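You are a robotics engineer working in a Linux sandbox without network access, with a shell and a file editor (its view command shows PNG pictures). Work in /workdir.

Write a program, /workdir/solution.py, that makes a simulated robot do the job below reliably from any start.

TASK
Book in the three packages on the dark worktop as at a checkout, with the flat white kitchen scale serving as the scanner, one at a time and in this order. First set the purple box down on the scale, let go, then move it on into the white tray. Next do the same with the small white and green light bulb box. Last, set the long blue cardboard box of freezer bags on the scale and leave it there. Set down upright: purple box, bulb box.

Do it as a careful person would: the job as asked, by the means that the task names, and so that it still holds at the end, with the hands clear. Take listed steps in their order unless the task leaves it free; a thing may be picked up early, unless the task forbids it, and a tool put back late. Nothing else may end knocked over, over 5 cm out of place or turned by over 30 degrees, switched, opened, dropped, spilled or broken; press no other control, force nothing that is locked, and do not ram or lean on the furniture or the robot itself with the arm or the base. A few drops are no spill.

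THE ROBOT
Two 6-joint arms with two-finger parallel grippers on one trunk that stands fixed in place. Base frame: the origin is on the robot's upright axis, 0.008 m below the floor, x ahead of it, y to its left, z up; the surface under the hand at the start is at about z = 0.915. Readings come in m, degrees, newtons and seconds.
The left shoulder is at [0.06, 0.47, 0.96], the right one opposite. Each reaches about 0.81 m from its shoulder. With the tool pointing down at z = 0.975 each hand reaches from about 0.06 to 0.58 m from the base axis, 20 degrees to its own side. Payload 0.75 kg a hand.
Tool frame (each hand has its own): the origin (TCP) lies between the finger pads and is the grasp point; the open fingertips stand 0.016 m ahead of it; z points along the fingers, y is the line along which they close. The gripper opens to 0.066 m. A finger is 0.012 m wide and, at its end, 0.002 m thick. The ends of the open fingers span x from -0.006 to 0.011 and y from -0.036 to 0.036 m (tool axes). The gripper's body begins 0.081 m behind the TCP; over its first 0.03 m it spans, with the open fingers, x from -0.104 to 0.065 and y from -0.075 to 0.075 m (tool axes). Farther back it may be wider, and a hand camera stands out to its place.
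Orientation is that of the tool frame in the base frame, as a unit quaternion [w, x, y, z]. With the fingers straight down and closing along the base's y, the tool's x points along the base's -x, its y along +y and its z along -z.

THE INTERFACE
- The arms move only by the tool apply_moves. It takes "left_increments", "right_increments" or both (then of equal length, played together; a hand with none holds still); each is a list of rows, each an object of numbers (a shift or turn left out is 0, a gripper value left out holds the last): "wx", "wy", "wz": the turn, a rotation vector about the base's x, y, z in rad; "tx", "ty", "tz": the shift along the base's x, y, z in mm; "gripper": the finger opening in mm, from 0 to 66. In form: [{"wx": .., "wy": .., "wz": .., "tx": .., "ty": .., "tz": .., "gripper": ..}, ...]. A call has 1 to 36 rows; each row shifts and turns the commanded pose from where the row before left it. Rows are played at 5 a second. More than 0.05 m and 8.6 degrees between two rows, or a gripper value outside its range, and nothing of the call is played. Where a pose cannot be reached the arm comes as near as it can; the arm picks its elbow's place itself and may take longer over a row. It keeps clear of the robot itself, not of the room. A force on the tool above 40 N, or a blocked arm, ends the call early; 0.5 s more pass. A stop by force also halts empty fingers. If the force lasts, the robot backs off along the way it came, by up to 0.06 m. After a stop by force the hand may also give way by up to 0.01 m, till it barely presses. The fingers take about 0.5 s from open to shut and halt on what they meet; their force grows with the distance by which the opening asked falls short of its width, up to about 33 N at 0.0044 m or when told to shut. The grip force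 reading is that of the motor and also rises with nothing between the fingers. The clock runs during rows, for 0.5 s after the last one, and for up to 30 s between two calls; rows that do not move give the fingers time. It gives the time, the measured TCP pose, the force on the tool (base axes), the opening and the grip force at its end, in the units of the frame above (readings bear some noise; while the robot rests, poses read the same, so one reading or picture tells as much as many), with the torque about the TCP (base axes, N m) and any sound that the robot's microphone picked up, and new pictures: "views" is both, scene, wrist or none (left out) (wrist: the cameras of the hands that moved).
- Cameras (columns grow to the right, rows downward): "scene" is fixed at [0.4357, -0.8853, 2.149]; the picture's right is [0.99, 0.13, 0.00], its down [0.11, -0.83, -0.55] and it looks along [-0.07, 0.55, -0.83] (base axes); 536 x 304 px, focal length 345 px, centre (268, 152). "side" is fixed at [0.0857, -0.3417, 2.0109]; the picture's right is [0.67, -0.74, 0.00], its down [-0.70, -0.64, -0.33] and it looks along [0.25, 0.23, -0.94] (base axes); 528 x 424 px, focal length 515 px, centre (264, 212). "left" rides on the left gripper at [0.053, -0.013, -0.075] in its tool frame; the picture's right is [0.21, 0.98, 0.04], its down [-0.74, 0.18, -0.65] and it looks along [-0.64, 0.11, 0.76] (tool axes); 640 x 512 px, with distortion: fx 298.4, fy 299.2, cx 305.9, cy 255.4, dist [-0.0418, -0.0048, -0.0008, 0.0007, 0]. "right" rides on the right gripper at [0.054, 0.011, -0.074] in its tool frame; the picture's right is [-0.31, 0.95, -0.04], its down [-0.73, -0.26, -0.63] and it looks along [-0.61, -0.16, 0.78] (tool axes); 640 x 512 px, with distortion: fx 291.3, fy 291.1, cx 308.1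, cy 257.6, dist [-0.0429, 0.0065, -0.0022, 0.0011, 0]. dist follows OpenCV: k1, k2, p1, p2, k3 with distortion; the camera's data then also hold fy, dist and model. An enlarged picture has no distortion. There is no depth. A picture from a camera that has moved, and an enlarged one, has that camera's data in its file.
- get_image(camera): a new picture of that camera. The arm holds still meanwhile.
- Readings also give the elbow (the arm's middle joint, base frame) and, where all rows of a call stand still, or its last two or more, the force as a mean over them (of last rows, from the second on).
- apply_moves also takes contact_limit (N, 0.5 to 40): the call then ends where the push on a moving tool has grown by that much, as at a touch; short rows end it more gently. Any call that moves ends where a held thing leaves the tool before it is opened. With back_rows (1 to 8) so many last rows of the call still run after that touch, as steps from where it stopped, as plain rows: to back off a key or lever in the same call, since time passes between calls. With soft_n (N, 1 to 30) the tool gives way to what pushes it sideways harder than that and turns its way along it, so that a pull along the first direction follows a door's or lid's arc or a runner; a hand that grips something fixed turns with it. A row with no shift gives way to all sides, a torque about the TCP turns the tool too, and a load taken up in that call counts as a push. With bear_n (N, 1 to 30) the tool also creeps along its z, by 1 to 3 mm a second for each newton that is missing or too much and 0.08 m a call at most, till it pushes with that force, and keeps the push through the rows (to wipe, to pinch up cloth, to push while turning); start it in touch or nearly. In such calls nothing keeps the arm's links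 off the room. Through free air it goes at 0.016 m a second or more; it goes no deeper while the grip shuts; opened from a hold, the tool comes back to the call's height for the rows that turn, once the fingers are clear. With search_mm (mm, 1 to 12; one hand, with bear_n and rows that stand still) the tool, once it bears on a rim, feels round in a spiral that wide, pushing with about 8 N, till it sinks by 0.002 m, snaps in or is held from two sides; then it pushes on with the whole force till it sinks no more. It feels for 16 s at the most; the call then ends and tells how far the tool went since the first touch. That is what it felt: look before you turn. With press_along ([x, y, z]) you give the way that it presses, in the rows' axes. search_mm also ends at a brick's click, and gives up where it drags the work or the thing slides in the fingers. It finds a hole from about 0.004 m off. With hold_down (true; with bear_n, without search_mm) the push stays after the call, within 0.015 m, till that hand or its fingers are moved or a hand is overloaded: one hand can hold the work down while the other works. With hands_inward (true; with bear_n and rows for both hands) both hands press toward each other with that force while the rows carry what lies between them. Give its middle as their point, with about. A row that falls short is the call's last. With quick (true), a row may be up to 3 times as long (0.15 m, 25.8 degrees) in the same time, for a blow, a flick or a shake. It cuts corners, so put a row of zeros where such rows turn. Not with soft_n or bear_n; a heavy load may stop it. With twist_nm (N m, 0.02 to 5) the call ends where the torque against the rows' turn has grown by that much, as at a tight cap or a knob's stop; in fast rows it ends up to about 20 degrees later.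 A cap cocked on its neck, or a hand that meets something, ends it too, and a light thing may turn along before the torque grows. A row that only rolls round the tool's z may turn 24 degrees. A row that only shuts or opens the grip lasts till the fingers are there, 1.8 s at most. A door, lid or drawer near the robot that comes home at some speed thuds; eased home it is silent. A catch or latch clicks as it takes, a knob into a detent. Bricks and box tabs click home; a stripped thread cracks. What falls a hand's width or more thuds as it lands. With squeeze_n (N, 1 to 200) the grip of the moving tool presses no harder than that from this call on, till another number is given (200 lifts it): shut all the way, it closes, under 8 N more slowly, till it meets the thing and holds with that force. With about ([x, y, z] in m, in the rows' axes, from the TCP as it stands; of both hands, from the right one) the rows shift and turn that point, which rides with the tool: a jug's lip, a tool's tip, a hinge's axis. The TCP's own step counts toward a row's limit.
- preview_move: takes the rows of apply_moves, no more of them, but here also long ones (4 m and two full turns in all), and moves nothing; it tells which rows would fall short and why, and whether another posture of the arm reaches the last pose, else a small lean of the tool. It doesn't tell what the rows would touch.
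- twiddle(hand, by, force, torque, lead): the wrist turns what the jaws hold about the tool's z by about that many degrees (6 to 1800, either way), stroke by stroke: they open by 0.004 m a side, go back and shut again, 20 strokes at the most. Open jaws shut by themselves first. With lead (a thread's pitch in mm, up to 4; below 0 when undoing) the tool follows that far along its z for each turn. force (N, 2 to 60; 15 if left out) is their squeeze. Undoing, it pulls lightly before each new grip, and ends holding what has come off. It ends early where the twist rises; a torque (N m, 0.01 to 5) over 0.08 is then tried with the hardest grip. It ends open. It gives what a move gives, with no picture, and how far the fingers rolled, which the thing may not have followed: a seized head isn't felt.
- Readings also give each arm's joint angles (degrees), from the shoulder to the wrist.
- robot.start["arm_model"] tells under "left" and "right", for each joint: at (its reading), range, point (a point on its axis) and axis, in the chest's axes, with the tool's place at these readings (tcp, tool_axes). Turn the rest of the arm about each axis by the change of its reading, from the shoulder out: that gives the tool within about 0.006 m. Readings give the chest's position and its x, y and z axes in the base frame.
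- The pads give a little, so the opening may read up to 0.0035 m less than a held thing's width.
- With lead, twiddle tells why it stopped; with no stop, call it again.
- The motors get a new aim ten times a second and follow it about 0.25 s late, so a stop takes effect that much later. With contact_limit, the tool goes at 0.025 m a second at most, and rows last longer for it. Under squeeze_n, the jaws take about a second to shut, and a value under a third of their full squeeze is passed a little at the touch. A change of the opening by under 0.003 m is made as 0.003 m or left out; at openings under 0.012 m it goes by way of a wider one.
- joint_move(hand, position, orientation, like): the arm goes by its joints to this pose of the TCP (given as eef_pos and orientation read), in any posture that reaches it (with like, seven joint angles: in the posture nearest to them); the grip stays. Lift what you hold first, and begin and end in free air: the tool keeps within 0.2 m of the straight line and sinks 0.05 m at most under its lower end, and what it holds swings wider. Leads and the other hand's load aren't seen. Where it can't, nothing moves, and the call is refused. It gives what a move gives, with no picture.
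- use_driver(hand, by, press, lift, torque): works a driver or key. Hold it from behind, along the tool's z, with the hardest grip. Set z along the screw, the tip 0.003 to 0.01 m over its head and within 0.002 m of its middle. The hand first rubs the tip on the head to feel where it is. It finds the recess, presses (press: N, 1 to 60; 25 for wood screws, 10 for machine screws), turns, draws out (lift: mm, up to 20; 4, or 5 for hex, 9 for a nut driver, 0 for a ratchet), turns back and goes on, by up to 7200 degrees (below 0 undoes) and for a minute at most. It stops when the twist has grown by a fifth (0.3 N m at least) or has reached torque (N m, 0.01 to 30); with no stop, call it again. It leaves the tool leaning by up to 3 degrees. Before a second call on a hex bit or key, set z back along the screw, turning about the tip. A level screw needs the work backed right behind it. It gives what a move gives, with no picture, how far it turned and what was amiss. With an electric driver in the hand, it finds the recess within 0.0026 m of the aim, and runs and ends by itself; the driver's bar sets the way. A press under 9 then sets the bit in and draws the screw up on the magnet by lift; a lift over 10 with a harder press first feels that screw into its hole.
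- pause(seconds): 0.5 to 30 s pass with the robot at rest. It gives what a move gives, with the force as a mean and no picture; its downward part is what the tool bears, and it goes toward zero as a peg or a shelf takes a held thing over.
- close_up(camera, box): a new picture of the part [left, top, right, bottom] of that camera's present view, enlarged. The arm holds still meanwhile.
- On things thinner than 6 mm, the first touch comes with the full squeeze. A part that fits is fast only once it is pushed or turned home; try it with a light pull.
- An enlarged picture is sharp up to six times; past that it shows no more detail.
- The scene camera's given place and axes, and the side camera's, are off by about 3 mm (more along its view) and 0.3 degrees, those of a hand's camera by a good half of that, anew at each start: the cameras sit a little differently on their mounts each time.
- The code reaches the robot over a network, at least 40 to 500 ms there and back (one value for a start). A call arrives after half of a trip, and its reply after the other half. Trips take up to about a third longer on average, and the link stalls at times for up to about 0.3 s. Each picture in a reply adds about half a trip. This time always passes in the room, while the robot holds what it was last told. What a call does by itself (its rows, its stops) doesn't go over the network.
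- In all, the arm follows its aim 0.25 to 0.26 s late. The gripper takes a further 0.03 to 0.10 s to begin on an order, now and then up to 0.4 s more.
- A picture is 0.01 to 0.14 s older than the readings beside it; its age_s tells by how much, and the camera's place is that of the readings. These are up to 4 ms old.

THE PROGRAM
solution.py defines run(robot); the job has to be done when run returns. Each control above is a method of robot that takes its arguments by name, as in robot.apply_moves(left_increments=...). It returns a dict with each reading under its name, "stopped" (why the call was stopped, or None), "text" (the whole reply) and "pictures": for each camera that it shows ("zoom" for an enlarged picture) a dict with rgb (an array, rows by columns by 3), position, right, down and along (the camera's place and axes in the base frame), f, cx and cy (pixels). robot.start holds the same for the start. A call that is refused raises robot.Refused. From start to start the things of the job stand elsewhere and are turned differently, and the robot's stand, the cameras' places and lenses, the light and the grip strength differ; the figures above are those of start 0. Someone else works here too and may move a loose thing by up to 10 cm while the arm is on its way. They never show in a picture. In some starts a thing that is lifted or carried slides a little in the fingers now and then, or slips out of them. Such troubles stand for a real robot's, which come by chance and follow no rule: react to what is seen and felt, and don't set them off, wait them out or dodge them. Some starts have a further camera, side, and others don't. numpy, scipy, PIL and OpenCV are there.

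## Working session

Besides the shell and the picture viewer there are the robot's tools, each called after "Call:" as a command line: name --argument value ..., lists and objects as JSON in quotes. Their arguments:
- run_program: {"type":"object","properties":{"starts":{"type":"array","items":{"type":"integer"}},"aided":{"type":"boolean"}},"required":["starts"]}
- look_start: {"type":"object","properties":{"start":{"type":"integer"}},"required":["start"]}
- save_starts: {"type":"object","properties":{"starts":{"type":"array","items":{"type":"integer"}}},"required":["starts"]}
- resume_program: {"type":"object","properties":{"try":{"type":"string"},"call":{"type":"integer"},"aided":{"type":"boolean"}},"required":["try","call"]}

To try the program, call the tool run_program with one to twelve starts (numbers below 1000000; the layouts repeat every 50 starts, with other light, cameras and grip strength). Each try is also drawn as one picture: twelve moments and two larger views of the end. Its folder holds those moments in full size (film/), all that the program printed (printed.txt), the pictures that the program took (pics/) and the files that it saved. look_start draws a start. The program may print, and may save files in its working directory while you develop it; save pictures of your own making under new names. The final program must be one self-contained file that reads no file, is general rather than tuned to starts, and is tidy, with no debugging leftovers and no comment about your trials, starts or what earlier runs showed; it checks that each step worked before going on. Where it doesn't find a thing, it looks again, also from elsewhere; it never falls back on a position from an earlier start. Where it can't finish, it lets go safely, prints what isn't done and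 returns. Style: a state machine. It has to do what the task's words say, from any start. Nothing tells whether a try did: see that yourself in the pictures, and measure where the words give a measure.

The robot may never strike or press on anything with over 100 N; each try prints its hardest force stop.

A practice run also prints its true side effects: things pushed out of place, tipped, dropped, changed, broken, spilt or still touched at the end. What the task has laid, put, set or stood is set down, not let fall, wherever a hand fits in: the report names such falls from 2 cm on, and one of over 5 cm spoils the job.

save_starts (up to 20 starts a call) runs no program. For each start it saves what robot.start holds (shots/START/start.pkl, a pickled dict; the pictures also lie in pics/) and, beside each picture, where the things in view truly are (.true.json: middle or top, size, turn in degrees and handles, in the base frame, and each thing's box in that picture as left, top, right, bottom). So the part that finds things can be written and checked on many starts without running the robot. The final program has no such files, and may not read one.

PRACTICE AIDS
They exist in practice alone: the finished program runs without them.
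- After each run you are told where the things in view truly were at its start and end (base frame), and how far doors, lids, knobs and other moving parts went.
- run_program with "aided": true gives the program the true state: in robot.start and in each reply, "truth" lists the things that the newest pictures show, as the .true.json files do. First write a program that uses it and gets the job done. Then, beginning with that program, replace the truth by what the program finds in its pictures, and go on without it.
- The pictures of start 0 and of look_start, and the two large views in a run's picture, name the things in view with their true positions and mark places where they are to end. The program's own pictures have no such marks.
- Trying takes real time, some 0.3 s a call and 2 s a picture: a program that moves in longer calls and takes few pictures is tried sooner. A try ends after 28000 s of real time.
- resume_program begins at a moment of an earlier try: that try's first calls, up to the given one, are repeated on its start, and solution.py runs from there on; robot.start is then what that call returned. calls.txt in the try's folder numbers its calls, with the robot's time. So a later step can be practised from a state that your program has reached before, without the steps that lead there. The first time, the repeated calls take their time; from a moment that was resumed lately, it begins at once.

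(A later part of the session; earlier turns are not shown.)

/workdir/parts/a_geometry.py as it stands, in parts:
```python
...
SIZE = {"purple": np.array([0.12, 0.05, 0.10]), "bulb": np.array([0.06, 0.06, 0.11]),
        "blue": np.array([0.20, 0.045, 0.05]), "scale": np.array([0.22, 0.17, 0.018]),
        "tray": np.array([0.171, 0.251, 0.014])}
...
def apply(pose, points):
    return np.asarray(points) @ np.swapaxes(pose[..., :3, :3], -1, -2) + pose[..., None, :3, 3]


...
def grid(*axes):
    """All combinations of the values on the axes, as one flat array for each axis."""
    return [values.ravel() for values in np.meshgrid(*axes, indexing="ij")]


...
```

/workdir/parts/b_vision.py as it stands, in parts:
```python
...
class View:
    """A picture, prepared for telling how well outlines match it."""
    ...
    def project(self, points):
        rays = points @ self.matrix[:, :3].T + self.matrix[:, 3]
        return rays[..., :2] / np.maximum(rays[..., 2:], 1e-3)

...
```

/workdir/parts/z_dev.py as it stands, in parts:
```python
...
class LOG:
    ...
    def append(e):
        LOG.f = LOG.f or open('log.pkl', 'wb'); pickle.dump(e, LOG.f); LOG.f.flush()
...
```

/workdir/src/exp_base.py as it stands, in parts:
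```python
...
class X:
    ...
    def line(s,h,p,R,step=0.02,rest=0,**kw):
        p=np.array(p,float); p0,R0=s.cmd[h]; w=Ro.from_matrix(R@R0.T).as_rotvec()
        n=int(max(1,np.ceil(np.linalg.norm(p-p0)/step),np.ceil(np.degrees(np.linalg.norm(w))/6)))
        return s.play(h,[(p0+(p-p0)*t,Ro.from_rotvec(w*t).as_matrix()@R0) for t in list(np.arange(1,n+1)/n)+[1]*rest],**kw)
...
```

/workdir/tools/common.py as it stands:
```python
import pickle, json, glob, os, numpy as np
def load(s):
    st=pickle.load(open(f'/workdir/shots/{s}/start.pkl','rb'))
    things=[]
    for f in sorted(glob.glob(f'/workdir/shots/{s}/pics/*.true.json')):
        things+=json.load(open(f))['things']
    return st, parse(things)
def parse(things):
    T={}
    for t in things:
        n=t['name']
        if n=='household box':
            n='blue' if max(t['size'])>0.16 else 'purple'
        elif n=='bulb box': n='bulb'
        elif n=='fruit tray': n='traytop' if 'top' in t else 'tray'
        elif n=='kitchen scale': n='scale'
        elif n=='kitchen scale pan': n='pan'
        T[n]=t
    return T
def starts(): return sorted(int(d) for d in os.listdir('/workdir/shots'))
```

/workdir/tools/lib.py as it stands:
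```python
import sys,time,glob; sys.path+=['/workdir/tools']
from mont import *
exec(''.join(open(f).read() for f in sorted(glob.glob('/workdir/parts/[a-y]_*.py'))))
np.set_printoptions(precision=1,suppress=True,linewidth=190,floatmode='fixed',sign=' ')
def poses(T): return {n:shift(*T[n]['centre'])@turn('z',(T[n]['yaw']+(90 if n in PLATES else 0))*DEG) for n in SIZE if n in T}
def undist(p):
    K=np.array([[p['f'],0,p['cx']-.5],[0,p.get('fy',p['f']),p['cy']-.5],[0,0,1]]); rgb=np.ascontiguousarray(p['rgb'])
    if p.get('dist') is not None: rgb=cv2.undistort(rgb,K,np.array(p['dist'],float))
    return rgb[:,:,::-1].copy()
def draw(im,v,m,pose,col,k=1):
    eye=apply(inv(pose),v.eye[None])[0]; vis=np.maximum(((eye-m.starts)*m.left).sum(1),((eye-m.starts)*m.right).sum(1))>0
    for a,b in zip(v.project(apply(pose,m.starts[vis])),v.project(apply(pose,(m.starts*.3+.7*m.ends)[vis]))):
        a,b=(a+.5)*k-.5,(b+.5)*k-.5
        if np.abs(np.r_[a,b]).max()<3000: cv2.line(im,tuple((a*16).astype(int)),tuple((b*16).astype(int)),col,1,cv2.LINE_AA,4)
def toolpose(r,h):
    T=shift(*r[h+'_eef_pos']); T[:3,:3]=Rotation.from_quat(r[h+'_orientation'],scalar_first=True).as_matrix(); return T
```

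```bash
cd /workdir && cat parts/e_layout.py parts/z_dev.py
```

```text
# ---------------------------------------------------------------- where things are

SURE, FAIR = 0.55, 0.42  # matches that need no second look, and that will do after one
LYING = {"purple": [turn("x", np.pi / 2), turn("y", np.pi / 2)],
         "bulb": [turn("y", np.pi / 2)], "blue": [turn("x", np.pi / 2)]}
Sighting = namedtuple("Sighting", "belief pose")


def ranked(sightings):
    return sorted(sightings, key=lambda sighting: -sighting.belief)


def levelled(pose):
    """The pose, tipped so that its steepest axis is plumb."""
    axis = pose[:3, np.argmax(np.abs(pose[2, :3]))]
    return nudged(pose, np.r_[0, 0, 0, np.cross(axis * np.sign(axis[2]), UP)])


def like(pose, model, name):
    """Of the poses in which a thing looks the same, the one turned most like a model."""
    twins = pose @ turn("z", SYMMETRY[name])
    return twins[np.argmin(turned(model, twins))]


class Layout:
    """The poses of the things as last seen, and the means to find them."""

    def __init__(self, robot, arms):
        self.robot, self.arms, self.poses = robot, arms, {}
        self.doubted = set()  # things that seem to have left their last pose
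        pictures = robot.start["pictures"]
        self.cameras = {name: View(pictures[name]) for name in ("side", "scene") if name in pictures}

    def blocks(self, names, but=None):
        return [(self.poses[name], SIZE[name]) for name in names if name in self.poses and name != but]

    def note(self, name, pose):
        self.poses[name] = like(pose, self.poses.get(name, np.eye(4)), name)
        self.doubted.discard(name)

    def seated(self, poses, name):
        """The poses, raised or lowered so that the thing rests on what is under it."""
        ground = np.full(poses.shape[:-2], WORKTOP)
        for plate in PLATES if name in BOXES else ():
            if plate in self.poses:
                place = np.abs((inv(self.poses[plate]) @ poses)[..., :2, 3])
                ground = np.where((place < SIZE[plate][:2] / 2).all(-1),
                                  self.poses[plate][2, 3] + BED[plate][0][2], ground)
        return shift(z=ground + reach_down(poses, name) - poses[..., 2, 3]) @ poses

    def candidates(self, name, attitude, area):
        """Poses that a thing may have within an area, resting on one of its faces."""
        span = 180 if attitude[2, 2] < 0.5 else 45 if name == "bulb" else 90
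        headings = np.arange(-span, span, 9 if SIZE[name].max() > 0.15 else 15) * DEG
        x, y, heading = grid(np.arange(*area[:, 0], 0.012), np.arange(*area[:, 1], 0.012), headings)
        poses = shift(x, y, WORKTOP) @ turn("z", heading) @ attitude
        return self.seated(poses, name)

    def belief(self, name, pose, match):
        """A match, weighed by how likely the thing is to be at that pose at all."""
        match -= 0.1 * (name in PLATES)  # much else is white and oblong
        others = self.blocks(PLATES if name in PLATES else BOXES, but=name)
        if any(distance(pose[None, :3, 3], *block) < 0 for block in others):
            return match - 0.4
        last = None if name in self.doubted else self.poses.get(name)
        if last is not None and apart(pose, last) < 0.02 and turned(like(pose, last, name), last) < 0.2:
            return match + 0.1
        return match - 0.08 * (pose[2, 2] < 0.5)

    def uncluttered(self, view, name, arms):
        """A view without the arms and the other boxes that may hide a thing."""
        eye = shift(*view.eye)
        depth = apart(self.poses[name], eye) if name in BOXES and name in self.poses else np.inf
        boxes = [corners(pose, size + 0.002) for pose, size in self.blocks(BOXES, but=name)
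                 if apart(pose, eye) < depth]
        return view.without(boxes + [solid for arm in arms for solid in arm.solids()])

    def close_up(self, camera, area):
        """A fixed camera's enlarged view of an area of the worktop and of what stands on it."""
        whole = self.cameras[camera]
        space = corners(shift(*area.mean(0), WORKTOP + 0.06), np.r_[area[1] - area[0], 0.12])
        pixels, limit = whole.project(space), np.array(whole.free.shape[::-1])
        low = np.clip(pixels.min(0), 0, limit - 40)
        high = np.clip(pixels.max(0), low + 40, limit)
        reply = self.robot.close_up(camera=camera, box=np.r_[low, high].astype(int).tolist())
        return View(reply["pictures"]["zoom"])

    def seek(self, view, name, area, spread=(0.008, 0.008, 0, 0, 0, 6 * DEG)):
        """Where in an area a view may show a thing: sightings, the likeliest first."""
        fits = view.search(name, self.candidates(name, np.eye(4), area), spread, 3)
        if name in self.poses:
            fits.append(view.fit(FINE[name], self.seated(levelled(self.poses[name]), name), spread))
        if max(self.belief(name, *fit) for fit in fits) < SURE:
            for attitude in LYING.get(name, []):
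                fits += view.search(name, self.candidates(name, attitude, area), spread, 2)
        return ranked(Sighting(self.belief(name, *fit), fit[0]) for fit in fits)

    def find(self, camera, wide, name):
        """The best sighting of a thing by a fixed camera, which zooms in while in doubt."""
        sightings = self.seek(self.uncluttered(wide, name, self.arms), name, WORK_AREA)
        places = [sighting.pose for sighting in sightings[:2]]
        places += [self.poses[other] for other in (name,) + PLATES if other in self.poses]
        enough, square = SURE, np.array([[-1], [1]])
        while places and sightings[0].belief < enough:
            area = places[0][:2, 3] + 0.08 * square
            near = self.close_up(camera, area + SIZE[name].max() / 2 * square)
            sightings = ranked(sightings + self.seek(self.uncluttered(near, name, self.arms), name, area))
            enough, places = FAIR, [place for place in places if apart(place, places[0]) > 0.04]
        return sightings[0]

    def accept(self, name, sighting):
        if sighting.belief >= FAIR:
            self.note(name, sighting.pose)
        return sighting.belief >= FAIR

    def survey(self, names):
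        """Find things with the fixed cameras, and return those that did not show."""
        for camera in self.cameras:
            if names:
                wide = self.close_up(camera, WORK_AREA)
                names = [name for name in names if not self.accept(name, self.find(camera, wide, name))]
        return names

    def scan(self, arm, names):
        """Find things with a hand's camera, and return those that did not show."""
        view, spread = arm.view(), np.repeat([0.01, 4 * DEG], 3)
        return [name for name in names if not self.accept(
            name, self.seek(self.uncluttered(view, name, []), name, WORK_AREA, spread)[0])]

    def rests_on(self, name, plate):
        """Whether a box stands on the scale's pan or within the tray."""
        middle, half = BED[plate]
        pose = inv(self.poses[plate] @ shift(*middle)) @ self.poses[name]
        upright = name == "blue" or pose[2, 2] > np.cos(10 * DEG)
        if plate == "scale":
            return upright and (np.abs(pose[:2, 3]) < half - 0.02).all()
        return upright and (np.abs(corners(pose, SIZE[name])[:, :2]) < half + 0.008).all()




# ---- DEV ONLY
import pickle, time, traceback, resource
class LOG:
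    f = None
    def append(e):
        LOG.f = LOG.f or open('log.pkl', 'wb'); pickle.dump(e, LOG.f); LOG.f.flush()
np.set_printoptions(precision=1, suppress=True, linewidth=190, floatmode='fixed', sign=' ')
class Tap:
    def __init__(s, robot):
        s._r = robot; s.Refused = robot.Refused; s.start = dict(robot.start)
        if DEV.get('noside'): s.start['pictures'] = {k: v for k, v in s.start['pictures'].items() if k != 'side'}
        LOG.append(dict(call='start', kw={}, r=s.start))
    def __getattr__(s, n):
        def f(**kw):
            r = getattr(s._r, n)(**kw); LOG.append(dict(call=n, kw=kw, r=r)); return r
        return f
def wrap(cls, name, after=None, before=None):
    old = getattr(cls, name)
    def new(self, *a, **k):
        if before: before(self, *a, **k)
        out = old(self, *a, **k)
        if after: after(self, out, *a, **k)
        return out
    new.__name__ = name; setattr(cls, name, new)
def snap(s, tag):
    LOG.append(dict(state=tag, box=s.box, plate=s.support, hand=s.arm and s.arm.name, pose=s.arm and s.arm.pose, poses=dict(s.poses), held=s.held, offsets=s.arm and s.arm.offsets, shift=s.arm and s.arm.camera_shift,
                    plan=s.plan and s.plan._replace(arm=None)._asdict(), t=time.process_time(), mem=resource.getrusage(0).ru_maxrss))
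for n in 'survey search decide choose inspect approach grasp carry aim set_down release recover give_up'.split():
    if hasattr(Checkout, n): wrap(Checkout, n, before=lambda s, n=n: snap(s, n))
NAMES = {id(v): k for k, v in FINE.items()}
wrap(View, 'fit', lambda s, out, o, p, *a, **k: LOG.append(dict(fit=NAMES.get(id(o), 'tips'), guess=p, pose=out[0], match=out[1], matrix=s.matrix, eye=s.eye)))
wrap(Layout, 'accept', lambda s, out, n, g: LOG.append(dict(accept=n, ok=out, pose=g.pose, belief=g.belief)))
_learn = Arm.learn
def learn(s, p):
    o, m = s.offsets, step_between(s.pose, p); _learn(s, p); LOG.append(dict(learn=o is not s.offsets, miss=m))
Arm.learn = learn
def run(robot):
    c = Checkout(Tap(robot))
    try: c.run(); snap(c, 'end')
    except Exception: print(traceback.format_exc()[-900:])
```

```bash
cd /workdir && cat parts/f_job.py
```

```text
# ---------------------------------------------------------------- the state machine

ATTEMPTS = 7  # at one step
LEG = 0.08  # how far a box is carried between two looks at it
NEXT_SUPPORT = {"worktop": "scale", "scale": "tray"}
DETOUR = 2  # the cost of setting a box down on its way, to grip it anew
LOOKOUTS = [(0.27, 0.30, 0), (0.25, 0.45, 20), (0.27, 0.15, -40)]  # x, y, heading of the left hand


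class Checkout:
    """Each state is a method that does its part, checks it and returns the next state.

    survey -> (search) -> decide -> choose -> (inspect) -> approach -> grasp -> carry
    -> aim -> set_down -> release -> survey, and so on till `decide` finds nothing left to do.
    A state that meets Trouble leads to recover.
    """

    def __init__(self, robot):
        self.robot = robot
        self.right, self.left = self.arms = [Arm(robot, "right"), Arm(robot, "left")]
        self.layout = Layout(robot, self.arms)
        self.poses = self.layout.poses
        self.furniture = None
        self.steps = list(STEPS)
        self.attempts = Counter()
        self.missing, self.failures, self.inspected = [], [], set()
        self.box = self.origin = self.support = self.plan = self.arm = None
        self.held = None  # the grip on the box while it is in the hand
        self.complaint = None

    def run(self):
        state = self.survey
        while state:
            try:
                state = state()
            except (Trouble, self.robot.Refused) as trouble:
                self.complaint = f"{state.__name__}: {trouble}"
                print(self.complaint)
                state = self.recover if self.may_try("recover", 3 * ATTEMPTS) else self.give_up

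    # ---- helpers

    def may_try(self, what, limit=ATTEMPTS):
        self.attempts[what] += 1
        return self.attempts[what] <= limit

    def planner(self, arm=None, but=None):
        """A planner that keeps clear of the room, the other hand and all boxes but one."""
        fixed = self.furniture
        if fixed is None:
            ahead = max(0.45, apply(arm.pose, HAND_BALLS[:, :3])[:, 0].max() + 0.05)
            fixed = [(shift(z=WORKTOP - 0.36), (3, 3, 1)), (shift(ahead + 0.5), (1, 3, 4))]
        hands = [(other.pose @ shift(-0.025, 0, -0.1), (0.19, 0.15, 0.24))
                 for other in self.arms if arm and other is not arm]
        return Planner(fixed + hands, self.layout.blocks(BOXES, but), self.layout.blocks(PLATES))

    def ends(self, support):
        """The spots for the box on a support, with what each costs now and in the next move."""
        planner = self.planner(but=self.box)
        places, costs = spots(self.box, support, self.poses)
        places, costs = options(places, costs + planner.box_cost(self.box, places))
        onward = NEXT_SUPPORT.get(support)
        if len(places) and (onward == "scale" or (self.box, onward) in self.steps):
            ends = self.ends(onward)
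            later = [planner.onward_cost(arm, self.box, places, ends)
                     for arm in self.arms if len(ends.poses)]
            costs = costs + np.min(later, axis=0, initial=20)
        return options(places, costs)

    def travel(self, arm, goal):
        arm.follow(self.planner(arm).route(arm, goal), BRISK)
        if not arm.settle(goal, 0.015):
            raise Trouble(f"the {arm.name} hand did not get where it should")

    def park(self):
        for arm in self.arms:
            if apart(arm.pose, parking(arm)) > 0.03:
                self.travel(arm, parking(arm))

    def entry(self, back):
        """The tool's pose on its way onto the box, this far before the grip."""
        return self.poses[self.box] @ self.plan.grip @ shift(z=-back) @ self.plan.lean

    def sight(self, name, view, spread):
        """A thing's pose as the working hand's view shows it near its last one, or None."""
        view, spread = self.layout.uncluttered(view, name, []), np.repeat([spread, 3 * DEG], 3)
        fits = [view.fit(FINE[name], self.poses[name], spread, SLACKS[first:]) for first in (0, 1, 2)]
        pose, match = max(fits, key=lambda fit: fit[1])
        only_white_end = name == "purple" and apply(inv(pose), view.eye)[0, 2] < SIZE[name][2] / 2
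        return pose if match >= (0.65 * FAIR if only_white_end else FAIR) else None

    def sight_box(self, spread, learn=False):
        """Update the box's pose by the hand's camera, after learning from where it showed."""
        arm, pose = self.arm, self.sight(self.box, self.arm.view(), spread)
        if pose is None:
            self.layout.doubted.add(self.box)
            raise Trouble(f"the {self.box} box is not where it was")
        from_tool = inv(arm.pose) @ pose
        if learn:
            arm.learn(self.poses[self.box] @ inv(from_tool))
        self.poses[self.box] = arm.pose @ from_tool

    def holding(self):
        return -0.006 < self.arm.gap - SIZE[self.box][1] < 0.004

    def check_grip(self):
        if not self.holding():
            raise Trouble(f"the {self.box} box is not in the fingers")

    def slid(self):
        """Look at the box in the fingers. If it has slid, note how it is held now."""
        self.check_grip()
        arm, outline, before = self.arm, FINE[self.box], inv(self.held)
        view = arm.view(frame=arm.pose)
        _, to_beat = view.fit(outline, before, np.repeat([0.001, 0.5 * DEG], 3), SLACKS[3:])
        spread = [0.006, 0.001, 0.006, 1 * DEG, 3 * DEG, 1 * DEG]
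        guesses = inv(arm.pose) @ shift(z=[-0.005, -0.02]) @ arm.pose @ before
        fits = [view.fit(outline, guess, spread, SLACKS[1:]) for guess in guesses]
        pose, match = max(fits, key=lambda fit: fit[1])
        changed = apart(inv(pose), self.held) > 0.005 or turned(pose, before) > 4 * DEG
        changed = changed and match > max(to_beat + 0.08, FAIR)
        if changed:
            self.held = inv(pose)
        self.poses[self.box] = arm.pose @ inv(self.held)
        return changed

    def choose_spot(self):
        """Choose the spot anew, for the box as it is held or else as it was gripped."""
        planner, ends = self.planner(but=self.box), self.ends(self.support)
        for grip in (self.held, self.plan.grip):
            for spot in planner.placing(self.arm, grip, ends).poses[:1]:
                self.plan, self.held = self.plan._replace(spot=spot), grip
                return
        self.plan, self.support = self.plan._replace(spot=self.origin), "worktop"

    def aloft(self, pose):
        """The tool's pose that holds the box over this pose, at carrying height."""
        foot = pose[2, 3] - reach_down(pose, self.box)
        return shift(z=WORKTOP + CARRY_HEIGHT - foot) @ pose @ self.held

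    def lower(self, goal):
        """Bring the tool down over a pose in small steps; tell whether something bears the box.

        That shows as the tool lagging behind its steps, and as more push than friction gives.
        """
        arm, lag = self.arm, 0.0
        while arm.pose[2, 3] > goal[2, 3] - 0.025:
            height = arm.pose[2, 3] - goal[2, 3]
            if height > 0.016 and lag < 0.002:
                arm.move(shift(z=height - 0.007) @ goal)
            else:
                arm.move(shift(z=-0.004) @ arm.pose)
            sunk = height + goal[2, 3] - arm.pose[2, 3]
            lag = max(0.0, lag + 0.0034 - sunk)
            signs = lag / 0.0055 + max(0.0, arm.push - 8) / 7 * (lag > 0.001)
            if signs > 1 + max(0.0, height - 0.012) / 0.012:
                arm.move(shift(z=0.0005) @ arm.pose)
                return True
        return False

    def put_down(self):
        """Lower the box onto whatever is under it, if it is still held."""
        held, self.held = self.held, None
        if held is not None and self.holding():
            self.lower(self.layout.seated(self.arm.pose @ inv(held), self.box) @ held)
        if held is not None:
            self.poses[self.box] = self.layout.seated(self.arm.pose @ inv(held), self.box)
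            self.layout.doubted.add(self.box)

    def let_go(self):
        self.arm.grip(OPENING_MM)
        if self.arm.gap < OPENING_MM / 1000 - 0.003:
            raise Trouble("the fingers did not open")
        self.held = None

    def withdraw(self):
        """Draw the open hand back along its fingers and above the box, as its joints allow."""
        arm, start, box = self.arm, self.arm.pose, self.poses[self.box]
        lid = box[2, 3] + reach_down(box, self.box)
        for back in (0.01, 0.025, 0.045, 0.07, 0.09, 0.11):
            fingertips = (arm.pose @ shift(z=0.016))[2, 3]
            if fingertips < lid + 0.012 and arm.joint_room(start @ shift(z=-back)).min() > -0.2:
                arm.move(start @ shift(z=-back))

    # ---- states

    def survey(self):
        """With the hands out of the way, see where everything is."""
        self.park()
        self.missing = self.layout.survey(PLATES + ("purple", "blue", "bulb"))
        return self.search if self.missing else self.decide

    def search(self):
        """Look for what did not show from other places, with the hands' cameras too."""
        for (x, y, heading), arm in itertools.product(LOOKOUTS, self.arms):
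            if self.missing:
                self.travel(arm, tool_pose([x, y * arm.side, 1.16, heading * DEG * arm.side, 0, 0]))
                self.missing = self.layout.survey(self.layout.scan(arm, self.missing))
                self.park()
        if self.missing:
            self.complaint = "not seen: " + ", ".join(self.missing)
            print(self.complaint)
        if any(name not in self.poses or name in self.layout.doubted for name in self.missing):
            return self.give_up
        return self.decide

    def decide(self):
        """Tick off the step that is seen to be done, and take up the next."""
        if self.furniture is None:
            self.furniture = furniture(self.poses["scale"], self.poses["tray"])
        if self.steps and self.layout.rests_on(*self.steps[0]):
            print("done: {} box, {}".format(*self.steps.pop(0)))
        if not self.steps:
            self.steps = [step for step in dict(STEPS).items() if not self.layout.rests_on(*step)]
        if not self.steps:
            return None
        return self.choose if self.may_try(self.steps[0]) else self.give_up

    def choose(self):
        """Choose hand, grip and spot; an awkward box is set down on its way and gripped anew."""
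        self.box, goal = self.steps[0]
        planner, pose, least = self.planner(but=self.box), self.poses[self.box], HOPELESS
        for detours, support in enumerate(dict.fromkeys([goal, "scale", "worktop"])):
            if least > DETOUR * detours + 1:
                ends = self.ends(support)
                for arm in self.arms:
                    plan = planner.transfer(arm, self.box, pose, ends, self.failures)
                    cost = plan.cost + DETOUR * detours * self.attempts[self.steps[0]]
                    if cost < least:
                        least, self.plan, self.arm, self.support = cost, plan, arm, support
        if least >= HOPELESS:
            raise Trouble(f"no hand can take the {self.box} box")
        return self.approach if self.arm in self.inspected else self.inspect

    def inspect(self):
        """Hold the open hand over the white scale or tray, to calibrate its camera and arm."""
        arm, name = self.arm, self.steps[0][1]
        plate = self.poses[name]
        self.inspected.add(arm)
        toward = (plate - arm.shoulder)[:2, 3]
        back, tilt = grid(np.arange(0.06, 0.25, 0.02), np.arange(0, 31, 5) * DEG)
        stands = (shift(*plate[:3, 3]) @ turn("z", np.arctan2(toward[1], toward[0]))
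                  @ shift(-back, 0, 0.16) @ turn("y", np.pi - tilt))
        aside = np.arctan2(back, 0.145) - tilt - 27 * DEG
        costs = self.planner(arm).hand_cost(arm, stands) + 20 * aside ** 2 + back
        self.travel(arm, stands[np.argmin(costs)])
        picture = arm.picture()
        arm.find_fingertips(picture)
        pose = self.sight(name, arm.view(picture), 0.01)
        if pose is not None:
            arm.learn(plate @ inv(pose) @ arm.pose)
        return self.choose

    def approach(self):
        """Bring the hand before the box, and make sure that the box is still there."""
        mouth, standoff = way_in(self.box, self.plan.grip)
        backs = np.linspace(mouth + 0.01, standoff, 6)
        back = backs[np.argmin(self.arm.strain(self.entry(backs)) - 100 * backs)]
        self.travel(self.arm, self.entry(back))
        self.sight_box(0.01, learn=True)
        return self.grasp

    def grasp(self):
        """Line the fingertips up by sight, slide them over the box and shut them."""
        arm, (mouth, _) = self.arm, way_in(self.box, self.plan.grip)
        play = OPENING_MM / 1000 - SIZE[self.box][1]
        tolerance = np.array([0.004, min(0.003, play / 6), 0.003])
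        arm.move(self.entry(mouth + 0.008))
        for _ in range(4):
            arm.settle(self.entry(mouth), tolerance, tries=5)
            self.sight_box(0.004)
            if (arm.miss(self.entry(mouth)) < 1.3 * tolerance).all():
                break
        else:
            raise Trouble(f"the hand does not line up with the {self.box} box")
        for back in [mouth - 0.004, *np.linspace(mouth - 0.012, 0, int(mouth / 0.012))]:
            arm.move(self.entry(back))
            if not arm.settle(self.entry(back), 0.004, tries=1):
                self.failures.append(self.poses[self.box] @ self.plan.grip)
                raise Trouble(f"the fingers do not go over the {self.box} box")
        arm.grip(0)
        self.check_grip()
        self.held, self.origin, self.attempts["carry"] = self.plan.grip, self.poses[self.box], 0
        return self.carry

    def carry(self):
        """Lift the box a little and take it over its spot, watching that it does not slide."""
        arm = self.arm
        if not self.may_try("carry"):
            raise Trouble(f"the {self.box} box cannot be carried")
        arm.settle(self.aloft(arm.pose @ inv(self.held)), 0.004)
        goal = self.aloft(self.plan.spot)
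        path = self.planner(arm, but=self.box).route(arm, goal, self.box, self.held)
        along = mileage(path)
        stops = np.searchsorted(along, np.linspace(0, along[-1], int(along[-1] / LEG) + 2))
        legs = [path[first:last + 1] for first, last in zip(stops, stops[1:])]
        while not self.slid():
            if not legs:
                return self.aim if self.support in PLATES else self.set_down
            arm.follow(legs.pop(0), STEADY)
        print(f"the {self.box} box slid in the fingers")
        self.choose_spot()
        return self.carry

    def aim(self):
        """Make sure that the scale or tray is still there."""
        before = self.poses[self.support]
        self.layout.survey([self.support])
        if not 0.02 < apart(before, self.poses[self.support]) < 0.14:
            self.poses[self.support] = before
            return self.set_down
        print(f"the {self.support} has been moved")
        self.layout.survey([name for name in BOXES if name != self.box])
        self.choose_spot()
        return self.carry

    def set_down(self):
        """Lower the box till it stands."""
        if not self.lower(self.plan.spot @ self.held):
            raise Trouble(f"nothing bears the {self.box} box")
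        self.poses[self.box] = self.plan.spot
        return self.release

    def release(self):
        """Let go, draw back and see that the box stays."""
        self.let_go()
        self.withdraw()
        self.sight_box(0.008)
        return self.survey

    def recover(self):
        """Carry on with a box that is still held. Failing that, let go and look afresh."""
        if self.held is not None and self.holding() and self.may_try("carry", 4):
            return self.carry
        if self.arm:
            self.put_down()
            self.let_go()
            self.withdraw()
        return self.survey

    def give_up(self):
        """Let go safely, clear the hands away and say what is left."""
        for action in [self.put_down, self.let_go, self.withdraw] * bool(self.arm) + [self.park]:
            try:
                action()
            except (Trouble, self.robot.Refused) as trouble:
                print(trouble)
        left = "; ".join(f"{name} box to the {plate}" for name, plate in self.steps)
        print(f"Not done: {left or 'the last check'} ({self.complaint})")


def run(robot):
    Checkout(robot).run()
```

```bash
cd /workdir && cat tools/col.py tools/ed.py tools/sum.py tools/t_search.py; ls shots runs | head -150; nproc; free -g
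```

```text
exec(open('/workdir/tools/an.py').read().split("if __name__")[0])
rows=[]
def add(tag,pic,T):
    P=poses(T); v=View(pic); c=np.dstack([v.log[...,0]-v.log[...,1],v.log[...,2]-v.log[...,1]]); med=np.median(c[::4,::4].reshape(-1,2),0); r=[med]
    for n in('blue','purple','scale'):
        if n not in P: return
        x,y=grid(np.linspace(-.3,.3,5),np.linspace(-.2,.2,3)); q=v.project(apply(P[n],np.c_[x,y,x*0+.5]*SIZE[n])).astype(int)
        if (q<0).any() or (q>=v.free.shape[::-1]).any(): return
        r.append(np.median(c[q[:,1],q[:,0]],0))
    rows.append((tag,np.concatenate(r)))
for run in sorted(glob.glob('runs/0[01][01289]*/log.pkl')):
    got=set()
    for e,T in walk(run[:-8]):
        if 'state' in e: st=e
        if e.get('call')=='close_up' and st['state']=='survey' and e['kw']['camera'] not in got:
            got.add(e['kw']['camera']); add(run[14:-8]+e['kw']['camera'][:2],e['r']['pictures']['zoom'],T)
np.set_printoptions(precision=2)
for t,r in sorted(rows,key=lambda r:-(r[1][2]-np.clip(r[1][0],-.1,.1)))[:12]: print(t,r)
A=np.array([r for t,r in rows]); print(len(A)); print(A.min(0)); print(A.max(0)); B=A[:,2:]-np.tile(A[:,:2],3); print(B.min(0)); print(B.max(0))
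def sub(f,a,b,cnt=1):
    s=open('/workdir/parts/'+f).read(); assert a in s,(f,a); open('/workdir/parts/'+f,'w').write(s.replace(a,b,cnt))
def between(f,a,b,new):
    s=open('/workdir/parts/'+f).read(); i=s.index(a); j=s.index(b,i) if b else len(s); open('/workdir/parts/'+f,'w').write(s[:i]+new+s[j:])
exec(open('/workdir/tools/an.py').read().split("if __name__")[0])
# one line per run: weakest sightings, pictures, largest forces, how far bystanders moved
for run in sys.argv[1:]:
    st=None; acc={}; miss=[]; nz=0; F={}; nl=0; best=None; wr=[]; seq=''; prev={}; moves=[]; i=-1
    for e,T in walk(run):
        if 'state' in e or 'call' in e:
            if best is not None: wr.append(best); best=None
        if 'state' in e:
            st=e
            if e['state'] in('search','recover','give_up'): seq+=e['state'][:3]+' '
            if e['state']=='grasp': seq+=e['hand'][0]+e['plate'][0].upper()+' '
        if 'accept' in e:
            if e['ok']: acc[e['accept']]=min(acc.get(e['accept'],1),e['belief'])
            else: miss.append(e['accept'][:2]+('' if st['state']!='aim' else '@'))
        if 'learn' in e: nl+=not e['learn']
        if 'fit' in e and st['state'] in('approach','grasp','release'): best=max(best or 0,e['match'])
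        nz+=e.get('call')=='close_up'
        if e.get('call')=='apply_moves' and st['hand']: F[st['state']]=max(F.get(st['state'],0),e['r'][st['hand']+'_contact_force'][2])
        if 'call' in e:
            i+=1
            for n,t in e['fresh'].items():
                if n in SIZE:
                    if n in prev and not (n==st['box'] and st['state'] in('carry','aim','set_down','release')):
                        d=norm(np.subtract(t['centre'],prev[n]))
                        if d>.005: moves.append(f"{n}{d*1000:.0f}@{i}{st['state'][:3]}")
                    prev[n]=t['centre']
    print(run[9:],seq,'| beliefs',*[f'{k[:2]}{v*100:.0f}' for k,v in acc.items()],'| missed',*miss,'| zooms',nz,'unlearnt',nl,'wrist',np.round(np.sort(wr)[:3]*100).astype(int),'Fz',*[f'{F.get(k,0):.0f}' for k in('grasp','carry','set_down')],'| moved',*moves,f"| cpu {st['t']:.0f} mem {st['mem']//1000}")
import sys,time; sys.path+=['tools']
from mont import *
exec(open('parts/a_geometry.py').read()+open('parts/b_vision.py').read())
def poses(T): return {n:shift(*T[n]['centre'])@turn('z',(T[n]['yaw']+(90 if n in PLATES else 0))*DEG) for n in SIZE if n in T}
for s in map(int,sys.argv[2:]) if sys.argv[2:] else starts():
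    st,T=load(s); P=poses(T); t=time.time(); v=View(st['pictures'][sys.argv[1]]); o=''
    for n in SIZE:
        if n not in P: o+=' '*4; continue
        sym={'bulb':90}.get(n,180)
        x,y,a=grid(np.arange(*WORK_AREA[:,0],.012),np.arange(*WORK_AREA[:,1],.012),np.arange(-sym/2,sym/2,{'bulb':15,'purple':12}.get(n,9))*DEG)
        p,sc=v.search(n,shift(x,y,WORKTOP+SIZE[n][2]/2)@turn('z',a),[.008,.008,0,0,0,6*DEG])
        d=step_between(P[n],p); bad=norm(d[:2])>.025
        o+=f"{'*' if bad else ' '}{sc*100:2.0f} "
    print(f'{s:2d}',o)
runs:
003_start0
004_start8
005_start20
005_start7
005_start8
006_start10
006_start2
007_start10
007_start2
008_start1
009_start0
009_start14
009_start15
009_start2
009_start20
009_start21
009_start3
009_start4
009_start5
010_start15
010_start3
010_start5
010_start6
010_start7
010_start8
011_start17
011_start22
011_start31
011_start37
011_start39
011_start65
011_start71

shots:
0
1
10
11
12
13
14
15
16
17
18
19
2
20
21
22
23
24
25
26
27
28
29
3
30
31
32
33
34
35
36
37
38
39
4
5
6
7
8
9
2
               total        used        free      shared  buff/cache   available
Mem:               3           0           2           0           1           3
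Swap:              0           0           0
```

Call:
save_starts --starts '[50,51,52,53,54,55,56,57,58,59,60,61,62,63,64,65,66,67,68,69]'

```text
shots/50: start.pkl, pics/000_scene.true.json, pics/000_right.true.json, pics/000_left.true.json, pics/000_side.true.json
shots/51: start.pkl, pics/000_scene.true.json, pics/000_right.true.json, pics/000_left.true.json, pics/000_side.true.json
shots/52: start.pkl, pics/000_scene.true.json, pics/000_right.true.json, pics/000_left.true.json, pics/000_side.true.json
shots/53: start.pkl, pics/000_scene.true.json, pics/000_right.true.json, pics/000_left.true.json, pics/000_side.true.json
shots/54: start.pkl, pics/000_scene.true.json, pics/000_right.true.json, pics/000_left.true.json, pics/000_side.true.json
shots/55: start.pkl, pics/000_scene.true.json, pics/000_right.true.json, pics/000_left.true.json, pics/000_side.true.json
shots/56: start.pkl, pics/000_scene.true.json, pics/000_right.true.json, pics/000_left.true.json, pics/000_side.true.json
shots/57: start.pkl, pics/000_scene.true.json, pics/000_right.true.json, pics/000_left.true.json, pics/000_side.true.json
shots/58: start.pkl, pics/000_scene.true.json, pics/000_right.true.json, pics/000_left.true.json, pics/000_side.true.json
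shots/59: start.pkl, pics/000_scene.true.json, pics/000_right.true.json, pics/000_left.true.json, pics/000_side.true.json
shots/60: start.pkl, pics/000_scene.true.json, pics/000_right.true.json, pics/000_left.true.json, pics/000_side.true.json
shots/61: start.pkl, pics/000_scene.true.json, pics/000_right.true.json, pics/000_left.true.json, pics/000_side.true.json
shots/62: start.pkl, pics/000_scene.true.json, pics/000_right.true.json, pics/000_left.true.json, pics/000_side.true.json
shots/63: start.pkl, pics/000_scene.true.json, pics/000_right.true.json, pics/000_left.true.json, pics/000_side.true.json
shots/64: start.pkl, pics/000_scene.true.json, pics/000_right.true.json, pics/000_left.true.json, pics/000_side.true.json
shots/65: start.pkl, pics/000_scene.true.json, pics/000_right.true.json, pics/000_left.true.json, pics/000_side.true.json
shots/66: start.pkl, pics/000_scene.true.json, pics/000_right.true.json, pics/000_left.true.json, pics/000_side.true.json
shots/67: start.pkl, pics/000_scene.true.json, pics/000_right.true.json, pics/000_left.true.json, pics/000_side.true.json
shots/68: start.pkl, pics/000_scene.true.json, pics/000_right.true.json, pics/000_left.true.json, pics/000_side.true.json
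shots/69: start.pkl, pics/000_scene.true.json, pics/000_right.true.json, pics/000_left.true.json, pics/000_side.true.json
```

```bash
cd /workdir && cat tools/mont.py | head -40; cat tools/an.py; cat tools/show.py
```

```text
import sys; sys.path.insert(0,'/workdir/tools')
from common import *
import cv2
def mont(ims,cols,w=None):
    H=max(i.shape[0] for i in ims); W=max(i.shape[1] for i in ims)
    rows=(len(ims)+cols-1)//cols
    out=np.zeros((rows*H,cols*W,3),np.uint8)
    for k,i in enumerate(ims):
        out[(k//cols)*H:(k//cols)*H+i.shape[0],(k%cols)*W:(k%cols)*W+i.shape[1]]=i
    if w: out=cv2.resize(out,None,fx=w/out.shape[1],fy=w/out.shape[1],interpolation=cv2.INTER_AREA)
    return out
if __name__=='__main__':
    cam=sys.argv[1]; a,b=int(sys.argv[2]),int(sys.argv[3])
    ims=[]
    for s in range(a,b):
        st,T=load(s)
        im=np.ascontiguousarray(st['pictures'][cam]['rgb'][:,:,::-1])
        cv2.putText(im,str(s),(5,20),0,0.7,(0,255,255),2); ims.append(im)
    cv2.imwrite(f'/workdir/v/m_{cam}.png',mont(ims,3))
exec(open('/workdir/tools/lib.py').read())
def truthpose(t,n): return poses({n:t})[n]
def entries(run):
    f=open(run+'/log.pkl','rb')
    while 1:
        try: e=pickle.load(f)
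        except EOFError: return
        yield from e if type(e) is list else [e]
def walk(run):
    T={}
    for e in entries(run):
        if 'call' in e: e['fresh']=parse(e['r'].get('truth') or []); T.update(e['fresh'])
        yield e,T
if __name__=='__main__':
  run=sys.argv[1]; only=sys.argv[2].split(',') if sys.argv[2:] else None; boxes=sys.argv[3].split(',') if sys.argv[3:] else None; i=-1; st=None; last={}
  for e,T in walk(run):
    if 'state' in e: st=e
    i+='call' in e
    show=st and (not only or st['state'] in only or only==['all']) and (not boxes or st['box'] in boxes or f"{st['box']}>{st['plate']}" in boxes)
    if 'call' in e and e['call'] in('apply_moves','start'):
        h=[k for k in e['kw'] if 'incr' in k]; r=e['r']
        if h and show:
            h=h[0][:-11]; rows=e['kw'][h+'_increments']
            print(f'   {i} {h[0]} n{len(rows)} cmd',np.sum([[x.get(k,0) for k in('tx','ty','tz')] for x in rows],0),'got',(np.array(r[h+'_eef_pos'])-last[h+'_eef_pos'])*1000,'F',np.round(r[h+'_contact_force']).astype(int),r[h+'_finger_gap'],r['stopped'] or '',*[f'{k}:{v}' for k,v in r.items() if 'reach' in k or 'sound' in k])
        last=r
    if not show: continue
    if 'state' in e: print(e['state'],e['box'],e['plate'],e['hand'],*([e['offsets']*np.repeat([1/DEG,1000],[6,3]),e['shift'][:3,3]*1000] if e['state']=='grasp' else []))
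    if 'learn' in e: print('      learn',e['learn'],e['miss']*np.repeat([1000,1/DEG],3))
    if 'accept' in e:
        n=e['accept']; P=truthpose(T[n],n) if n in T else np.eye(4); print(f"      accept {n} {e['belief']:.2f}",step_between(P,like(e['pose'],P,n))*np.repeat([1000,1/DEG],3))
    if 'fit' in e and e['eye'][2]<0: print(f"      inhand {e['match']:.2f}",step_between(inv(st['held']),e['pose'])*np.repeat([1000,1/DEG],3))
    elif 'fit' in e and e['eye'][2]<1.5 and st['state']!='search':
        n=e['fit']; d=''
        if n in T: P=truthpose(T[n],n); d=step_between(P,like(e['pose'],P,n))*np.repeat([1000,1/DEG],3)
        print(f"      fit {n} {e['match']:.2f}",d)
    if 'call' in e and e['call'] in('get_image','close_up'):
        t=e['fresh'].get(st['box']); print('  ',i,e['call'],e['kw']['camera'],t and (t['centre'],t['yaw'],t.get('tilt')))
exec(open('/workdir/tools/an.py').read().split("if __name__")[0])
# show.py run:call,call ... : pictures with the best fit made on them
ims=[]
for spec in sys.argv[1:]:
    run,calls=spec.split(':'); calls=list(map(int,calls.split(','))); i=-1; cur=None; items=[]
    for e,T in walk('runs/'+run):
        if 'call' in e:
            i+=1; cur=None
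            if i in calls and e['r'].get('pictures'): cur=[undist(list(e['r']['pictures'].values())[0]),{},i]; items.append(cur)
        if 'fit' in e and cur and e['match']>cur[1].get(e['fit'],dict(match=-1))['match']: cur[1][e['fit']]=e
    for im,fits,i in items:
        for n,e in fits.items():
            v=View.__new__(View); v.matrix,v.eye=e['matrix'],e['eye']; draw(im,v,FINE.get(n,FINGERTIPS),e['pose'],(0,0,255))
        cv2.putText(im,f"{run[4:]} {i} "+' '.join(f"{n[:3]}{e['match']*100:.0f}" for n,e in fits.items()),(5,20),0,.6,(0,255,255),2); ims.append(im)
c=min(len(ims),3 if len(ims)!=4 else 2); cv2.imwrite('/workdir/v/a.png',mont(ims,c,min(1350,c*550)))
```

Call:
save_starts --starts '[70,71,72,73,74,75,76,77,78,79,80,81,82,83,84,85,86,87,88,89]'

```text
shots/70: start.pkl, pics/000_scene.true.json, pics/000_right.true.json, pics/000_left.true.json, pics/000_side.true.json
shots/71: start.pkl, pics/000_scene.true.json, pics/000_right.true.json, pics/000_left.true.json, pics/000_side.true.json
shots/72: start.pkl, pics/000_scene.true.json, pics/000_right.true.json, pics/000_left.true.json, pics/000_side.true.json
shots/73: start.pkl, pics/000_scene.true.json, pics/000_right.true.json, pics/000_left.true.json, pics/000_side.true.json
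shots/74: start.pkl, pics/000_scene.true.json, pics/000_right.true.json, pics/000_left.true.json, pics/000_side.true.json
shots/75: start.pkl, pics/000_scene.true.json, pics/000_right.true.json, pics/000_left.true.json, pics/000_side.true.json
shots/76: start.pkl, pics/000_scene.true.json, pics/000_right.true.json, pics/000_left.true.json, pics/000_side.true.json
shots/77: start.pkl, pics/000_scene.true.json, pics/000_right.true.json, pics/000_left.true.json, pics/000_side.true.json
shots/78: start.pkl, pics/000_scene.true.json, pics/000_right.true.json, pics/000_left.true.json, pics/000_side.true.json
shots/79: start.pkl, pics/000_scene.true.json, pics/000_right.true.json, pics/000_left.true.json, pics/000_side.true.json
shots/80: start.pkl, pics/000_scene.true.json, pics/000_right.true.json, pics/000_left.true.json, pics/000_side.true.json
shots/81: start.pkl, pics/000_scene.true.json, pics/000_right.true.json, pics/000_left.true.json, pics/000_side.true.json
shots/82: start.pkl, pics/000_scene.true.json, pics/000_right.true.json, pics/000_left.true.json, pics/000_side.true.json
shots/83: start.pkl, pics/000_scene.true.json, pics/000_right.true.json, pics/000_left.true.json, pics/000_side.true.json
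shots/84: start.pkl, pics/000_scene.true.json, pics/000_right.true.json, pics/000_left.true.json, pics/000_side.true.json
shots/85: start.pkl, pics/000_scene.true.json, pics/000_right.true.json, pics/000_left.true.json, pics/000_side.true.json
shots/86: start.pkl, pics/000_scene.true.json, pics/000_right.true.json, pics/000_left.true.json, pics/000_side.true.json
shots/87: start.pkl, pics/000_scene.true.json, pics/000_right.true.json, pics/000_left.true.json, pics/000_side.true.json
shots/88: start.pkl, pics/000_scene.true.json, pics/000_right.true.json, pics/000_left.true.json, pics/000_side.true.json
shots/89: start.pkl, pics/000_scene.true.json, pics/000_right.true.json, pics/000_left.true.json, pics/000_side.true.json
```

```bash
cd /workdir && cat tools/lib.py tools/common.py; cat > tools/col2.py <<'E'
exec(open('/workdir/tools/lib.py').read())
import os
rows=[]
for s in sorted(map(int,os.listdir('shots'))):
    st,T=load(s); P=poses(T)
    for cam in('side','scene'):
        if cam not in st['pictures']: print(s,'no',cam); continue
        v=View(st['pictures'][cam]); c=np.dstack([v.log[...,0]-v.log[...,1],v.log[...,2]-v.log[...,1]])
        x,y=grid(np.linspace(.2,.6,20),np.linspace(-.6,.4,40)); q=v.project(np.c_[x,y,x*0+.91]).astype(int); q=q[((q>=0)&(q<v.free.shape[::-1])).all(1)]
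        r=[np.median(c[q[:,1],q[:,0]],0)]
        for n in('blue','purple','scale'):
            if n not in P: r.append([np.nan]*2); continue
            x,y=grid(np.linspace(-.4,.4,9),np.linspace(-.1,.1,3)); q=v.project(apply(P[n],np.c_[x,y,x*0+.5]*SIZE[n])).astype(int); q=q[((q>=0)&(q<v.free.shape[::-1])).all(1)]
            if not len(q): r.append([np.nan]*2); continue
            k=c[q[:,1],q[:,0]]
            if n!='scale':
                k=k[norm(k-r[0],axis=1)>.25]
            r.append(np.median(k,0) if len(k)>10 else [np.nan]*2)
        rows.append((f'{s}{cam[:2]}',np.concatenate(r)))
A=np.array([r for t,r in rows]); np.set_printoptions(precision=2,suppress=True,linewidth=150)
for p in(0,5,50,95,100): print(p,np.nanpercentile(A,p,axis=0),np.nanpercentile(A[:,2:]-np.tile(A[:,:2],3),p,axis=0),np.nanpercentile(A[:,2:6]-np.tile(A[:,6:],2),p,axis=0))
im=np.full((700,1400,3),255,np.uint8)
for k,(off,B) in enumerate([(350,A),(1050,A-np.tile(A[:,:2],4))]):
    for g in np.arange(-.6,.61,.1):
        cv2.line(im,(int(off+g*500),0),(int(off+g*500),700),(220,220,220) if abs(g)>.01 else (0,0,0)); cv2.line(im,(off-340,int(500-g*500)),(off+340,int(500-g*500)),(220,220,220) if abs(g)>.01 else (0,0,0))
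    for r in B:
        for j,col in enumerate([(0,0,0),(255,100,0),(200,0,200),(0,160,255)]):
            if np.isfinite(r[2*j]): cv2.circle(im,(int(off+r[2*j]*500),int(500-r[2*j+1]*500)),2,col,-1)
cv2.imwrite('v/a.png',im)
E
python tools/col2.py
```

```text
import sys,time,glob; sys.path+=['/workdir/tools']
from mont import *
exec(''.join(open(f).read() for f in sorted(glob.glob('/workdir/parts/[a-y]_*.py'))))
np.set_printoptions(precision=1,suppress=True,linewidth=190,floatmode='fixed',sign=' ')
def poses(T): return {n:shift(*T[n]['centre'])@turn('z',(T[n]['yaw']+(90 if n in PLATES else 0))*DEG) for n in SIZE if n in T}
def undist(p):
    K=np.array([[p['f'],0,p['cx']-.5],[0,p.get('fy',p['f']),p['cy']-.5],[0,0,1]]); rgb=np.ascontiguousarray(p['rgb'])
    if p.get('dist') is not None: rgb=cv2.undistort(rgb,K,np.array(p['dist'],float))
    return rgb[:,:,::-1].copy()
def draw(im,v,m,pose,col,k=1):
    eye=apply(inv(pose),v.eye[None])[0]; vis=np.maximum(((eye-m.starts)*m.left).sum(1),((eye-m.starts)*m.right).sum(1))>0
    for a,b in zip(v.project(apply(pose,m.starts[vis])),v.project(apply(pose,(m.starts*.3+.7*m.ends)[vis]))):
        a,b=(a+.5)*k-.5,(b+.5)*k-.5
        if np.abs(np.r_[a,b]).max()<3000: cv2.line(im,tuple((a*16).astype(int)),tuple((b*16).astype(int)),col,1,cv2.LINE_AA,4)
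def toolpose(r,h):
    T=shift(*r[h+'_eef_pos']); T[:3,:3]=Rotation.from_quat(r[h+'_orientation'],scalar_first=True).as_matrix(); return T
import pickle, json, glob, os, numpy as np
def load(s):
    st=pickle.load(open(f'/workdir/shots/{s}/start.pkl','rb'))
    things=[]
    for f in sorted(glob.glob(f'/workdir/shots/{s}/pics/*.true.json')):
        things+=json.load(open(f))['things']
    return st, parse(things)
def parse(things):
    T={}
    for t in things:
        n=t['name']
        if n=='household box':
            n='blue' if max(t['size'])>0.16 else 'purple'
        elif n=='bulb box': n='bulb'
        elif n=='fruit tray': n='traytop' if 'top' in t else 'tray'
        elif n=='kitchen scale': n='scale'
        elif n=='kitchen scale pan': n='pan'
        T[n]=t
    return T
def starts(): return sorted(int(d) for d in os.listdir('/workdir/shots'))
0 [-0.03 -0.17 -0.45  0.19  0.14  0.24 -0.06 -0.19] [-0.50  0.29  0.15  0.34 -0.08 -0.10] [-0.49  0.30  0.18  0.36]
5 [-0.00 -0.14 -0.40  0.25  0.22  0.30 -0.04 -0.16] [-0.46  0.34  0.19  0.40 -0.06 -0.05] [-0.44  0.35  0.20  0.38]
50 [ 0.06 -0.09 -0.30  0.35  0.31  0.39  0.04 -0.09] [-0.35  0.44  0.25  0.46 -0.02 -0.01] [-0.34  0.44  0.27  0.47]
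95 [ 0.13 -0.00 -0.20  0.45  0.40  0.48  0.14 -0.01] [-0.28  0.53  0.31  0.55  0.02  0.05] [-0.24  0.54  0.34  0.56]
100 [ 0.17  0.05 -0.12  0.53  0.44  0.55  0.18  0.07] [-0.18  0.58  0.34  0.62  0.04  0.07] [-0.18  0.59  0.37  0.63]
```

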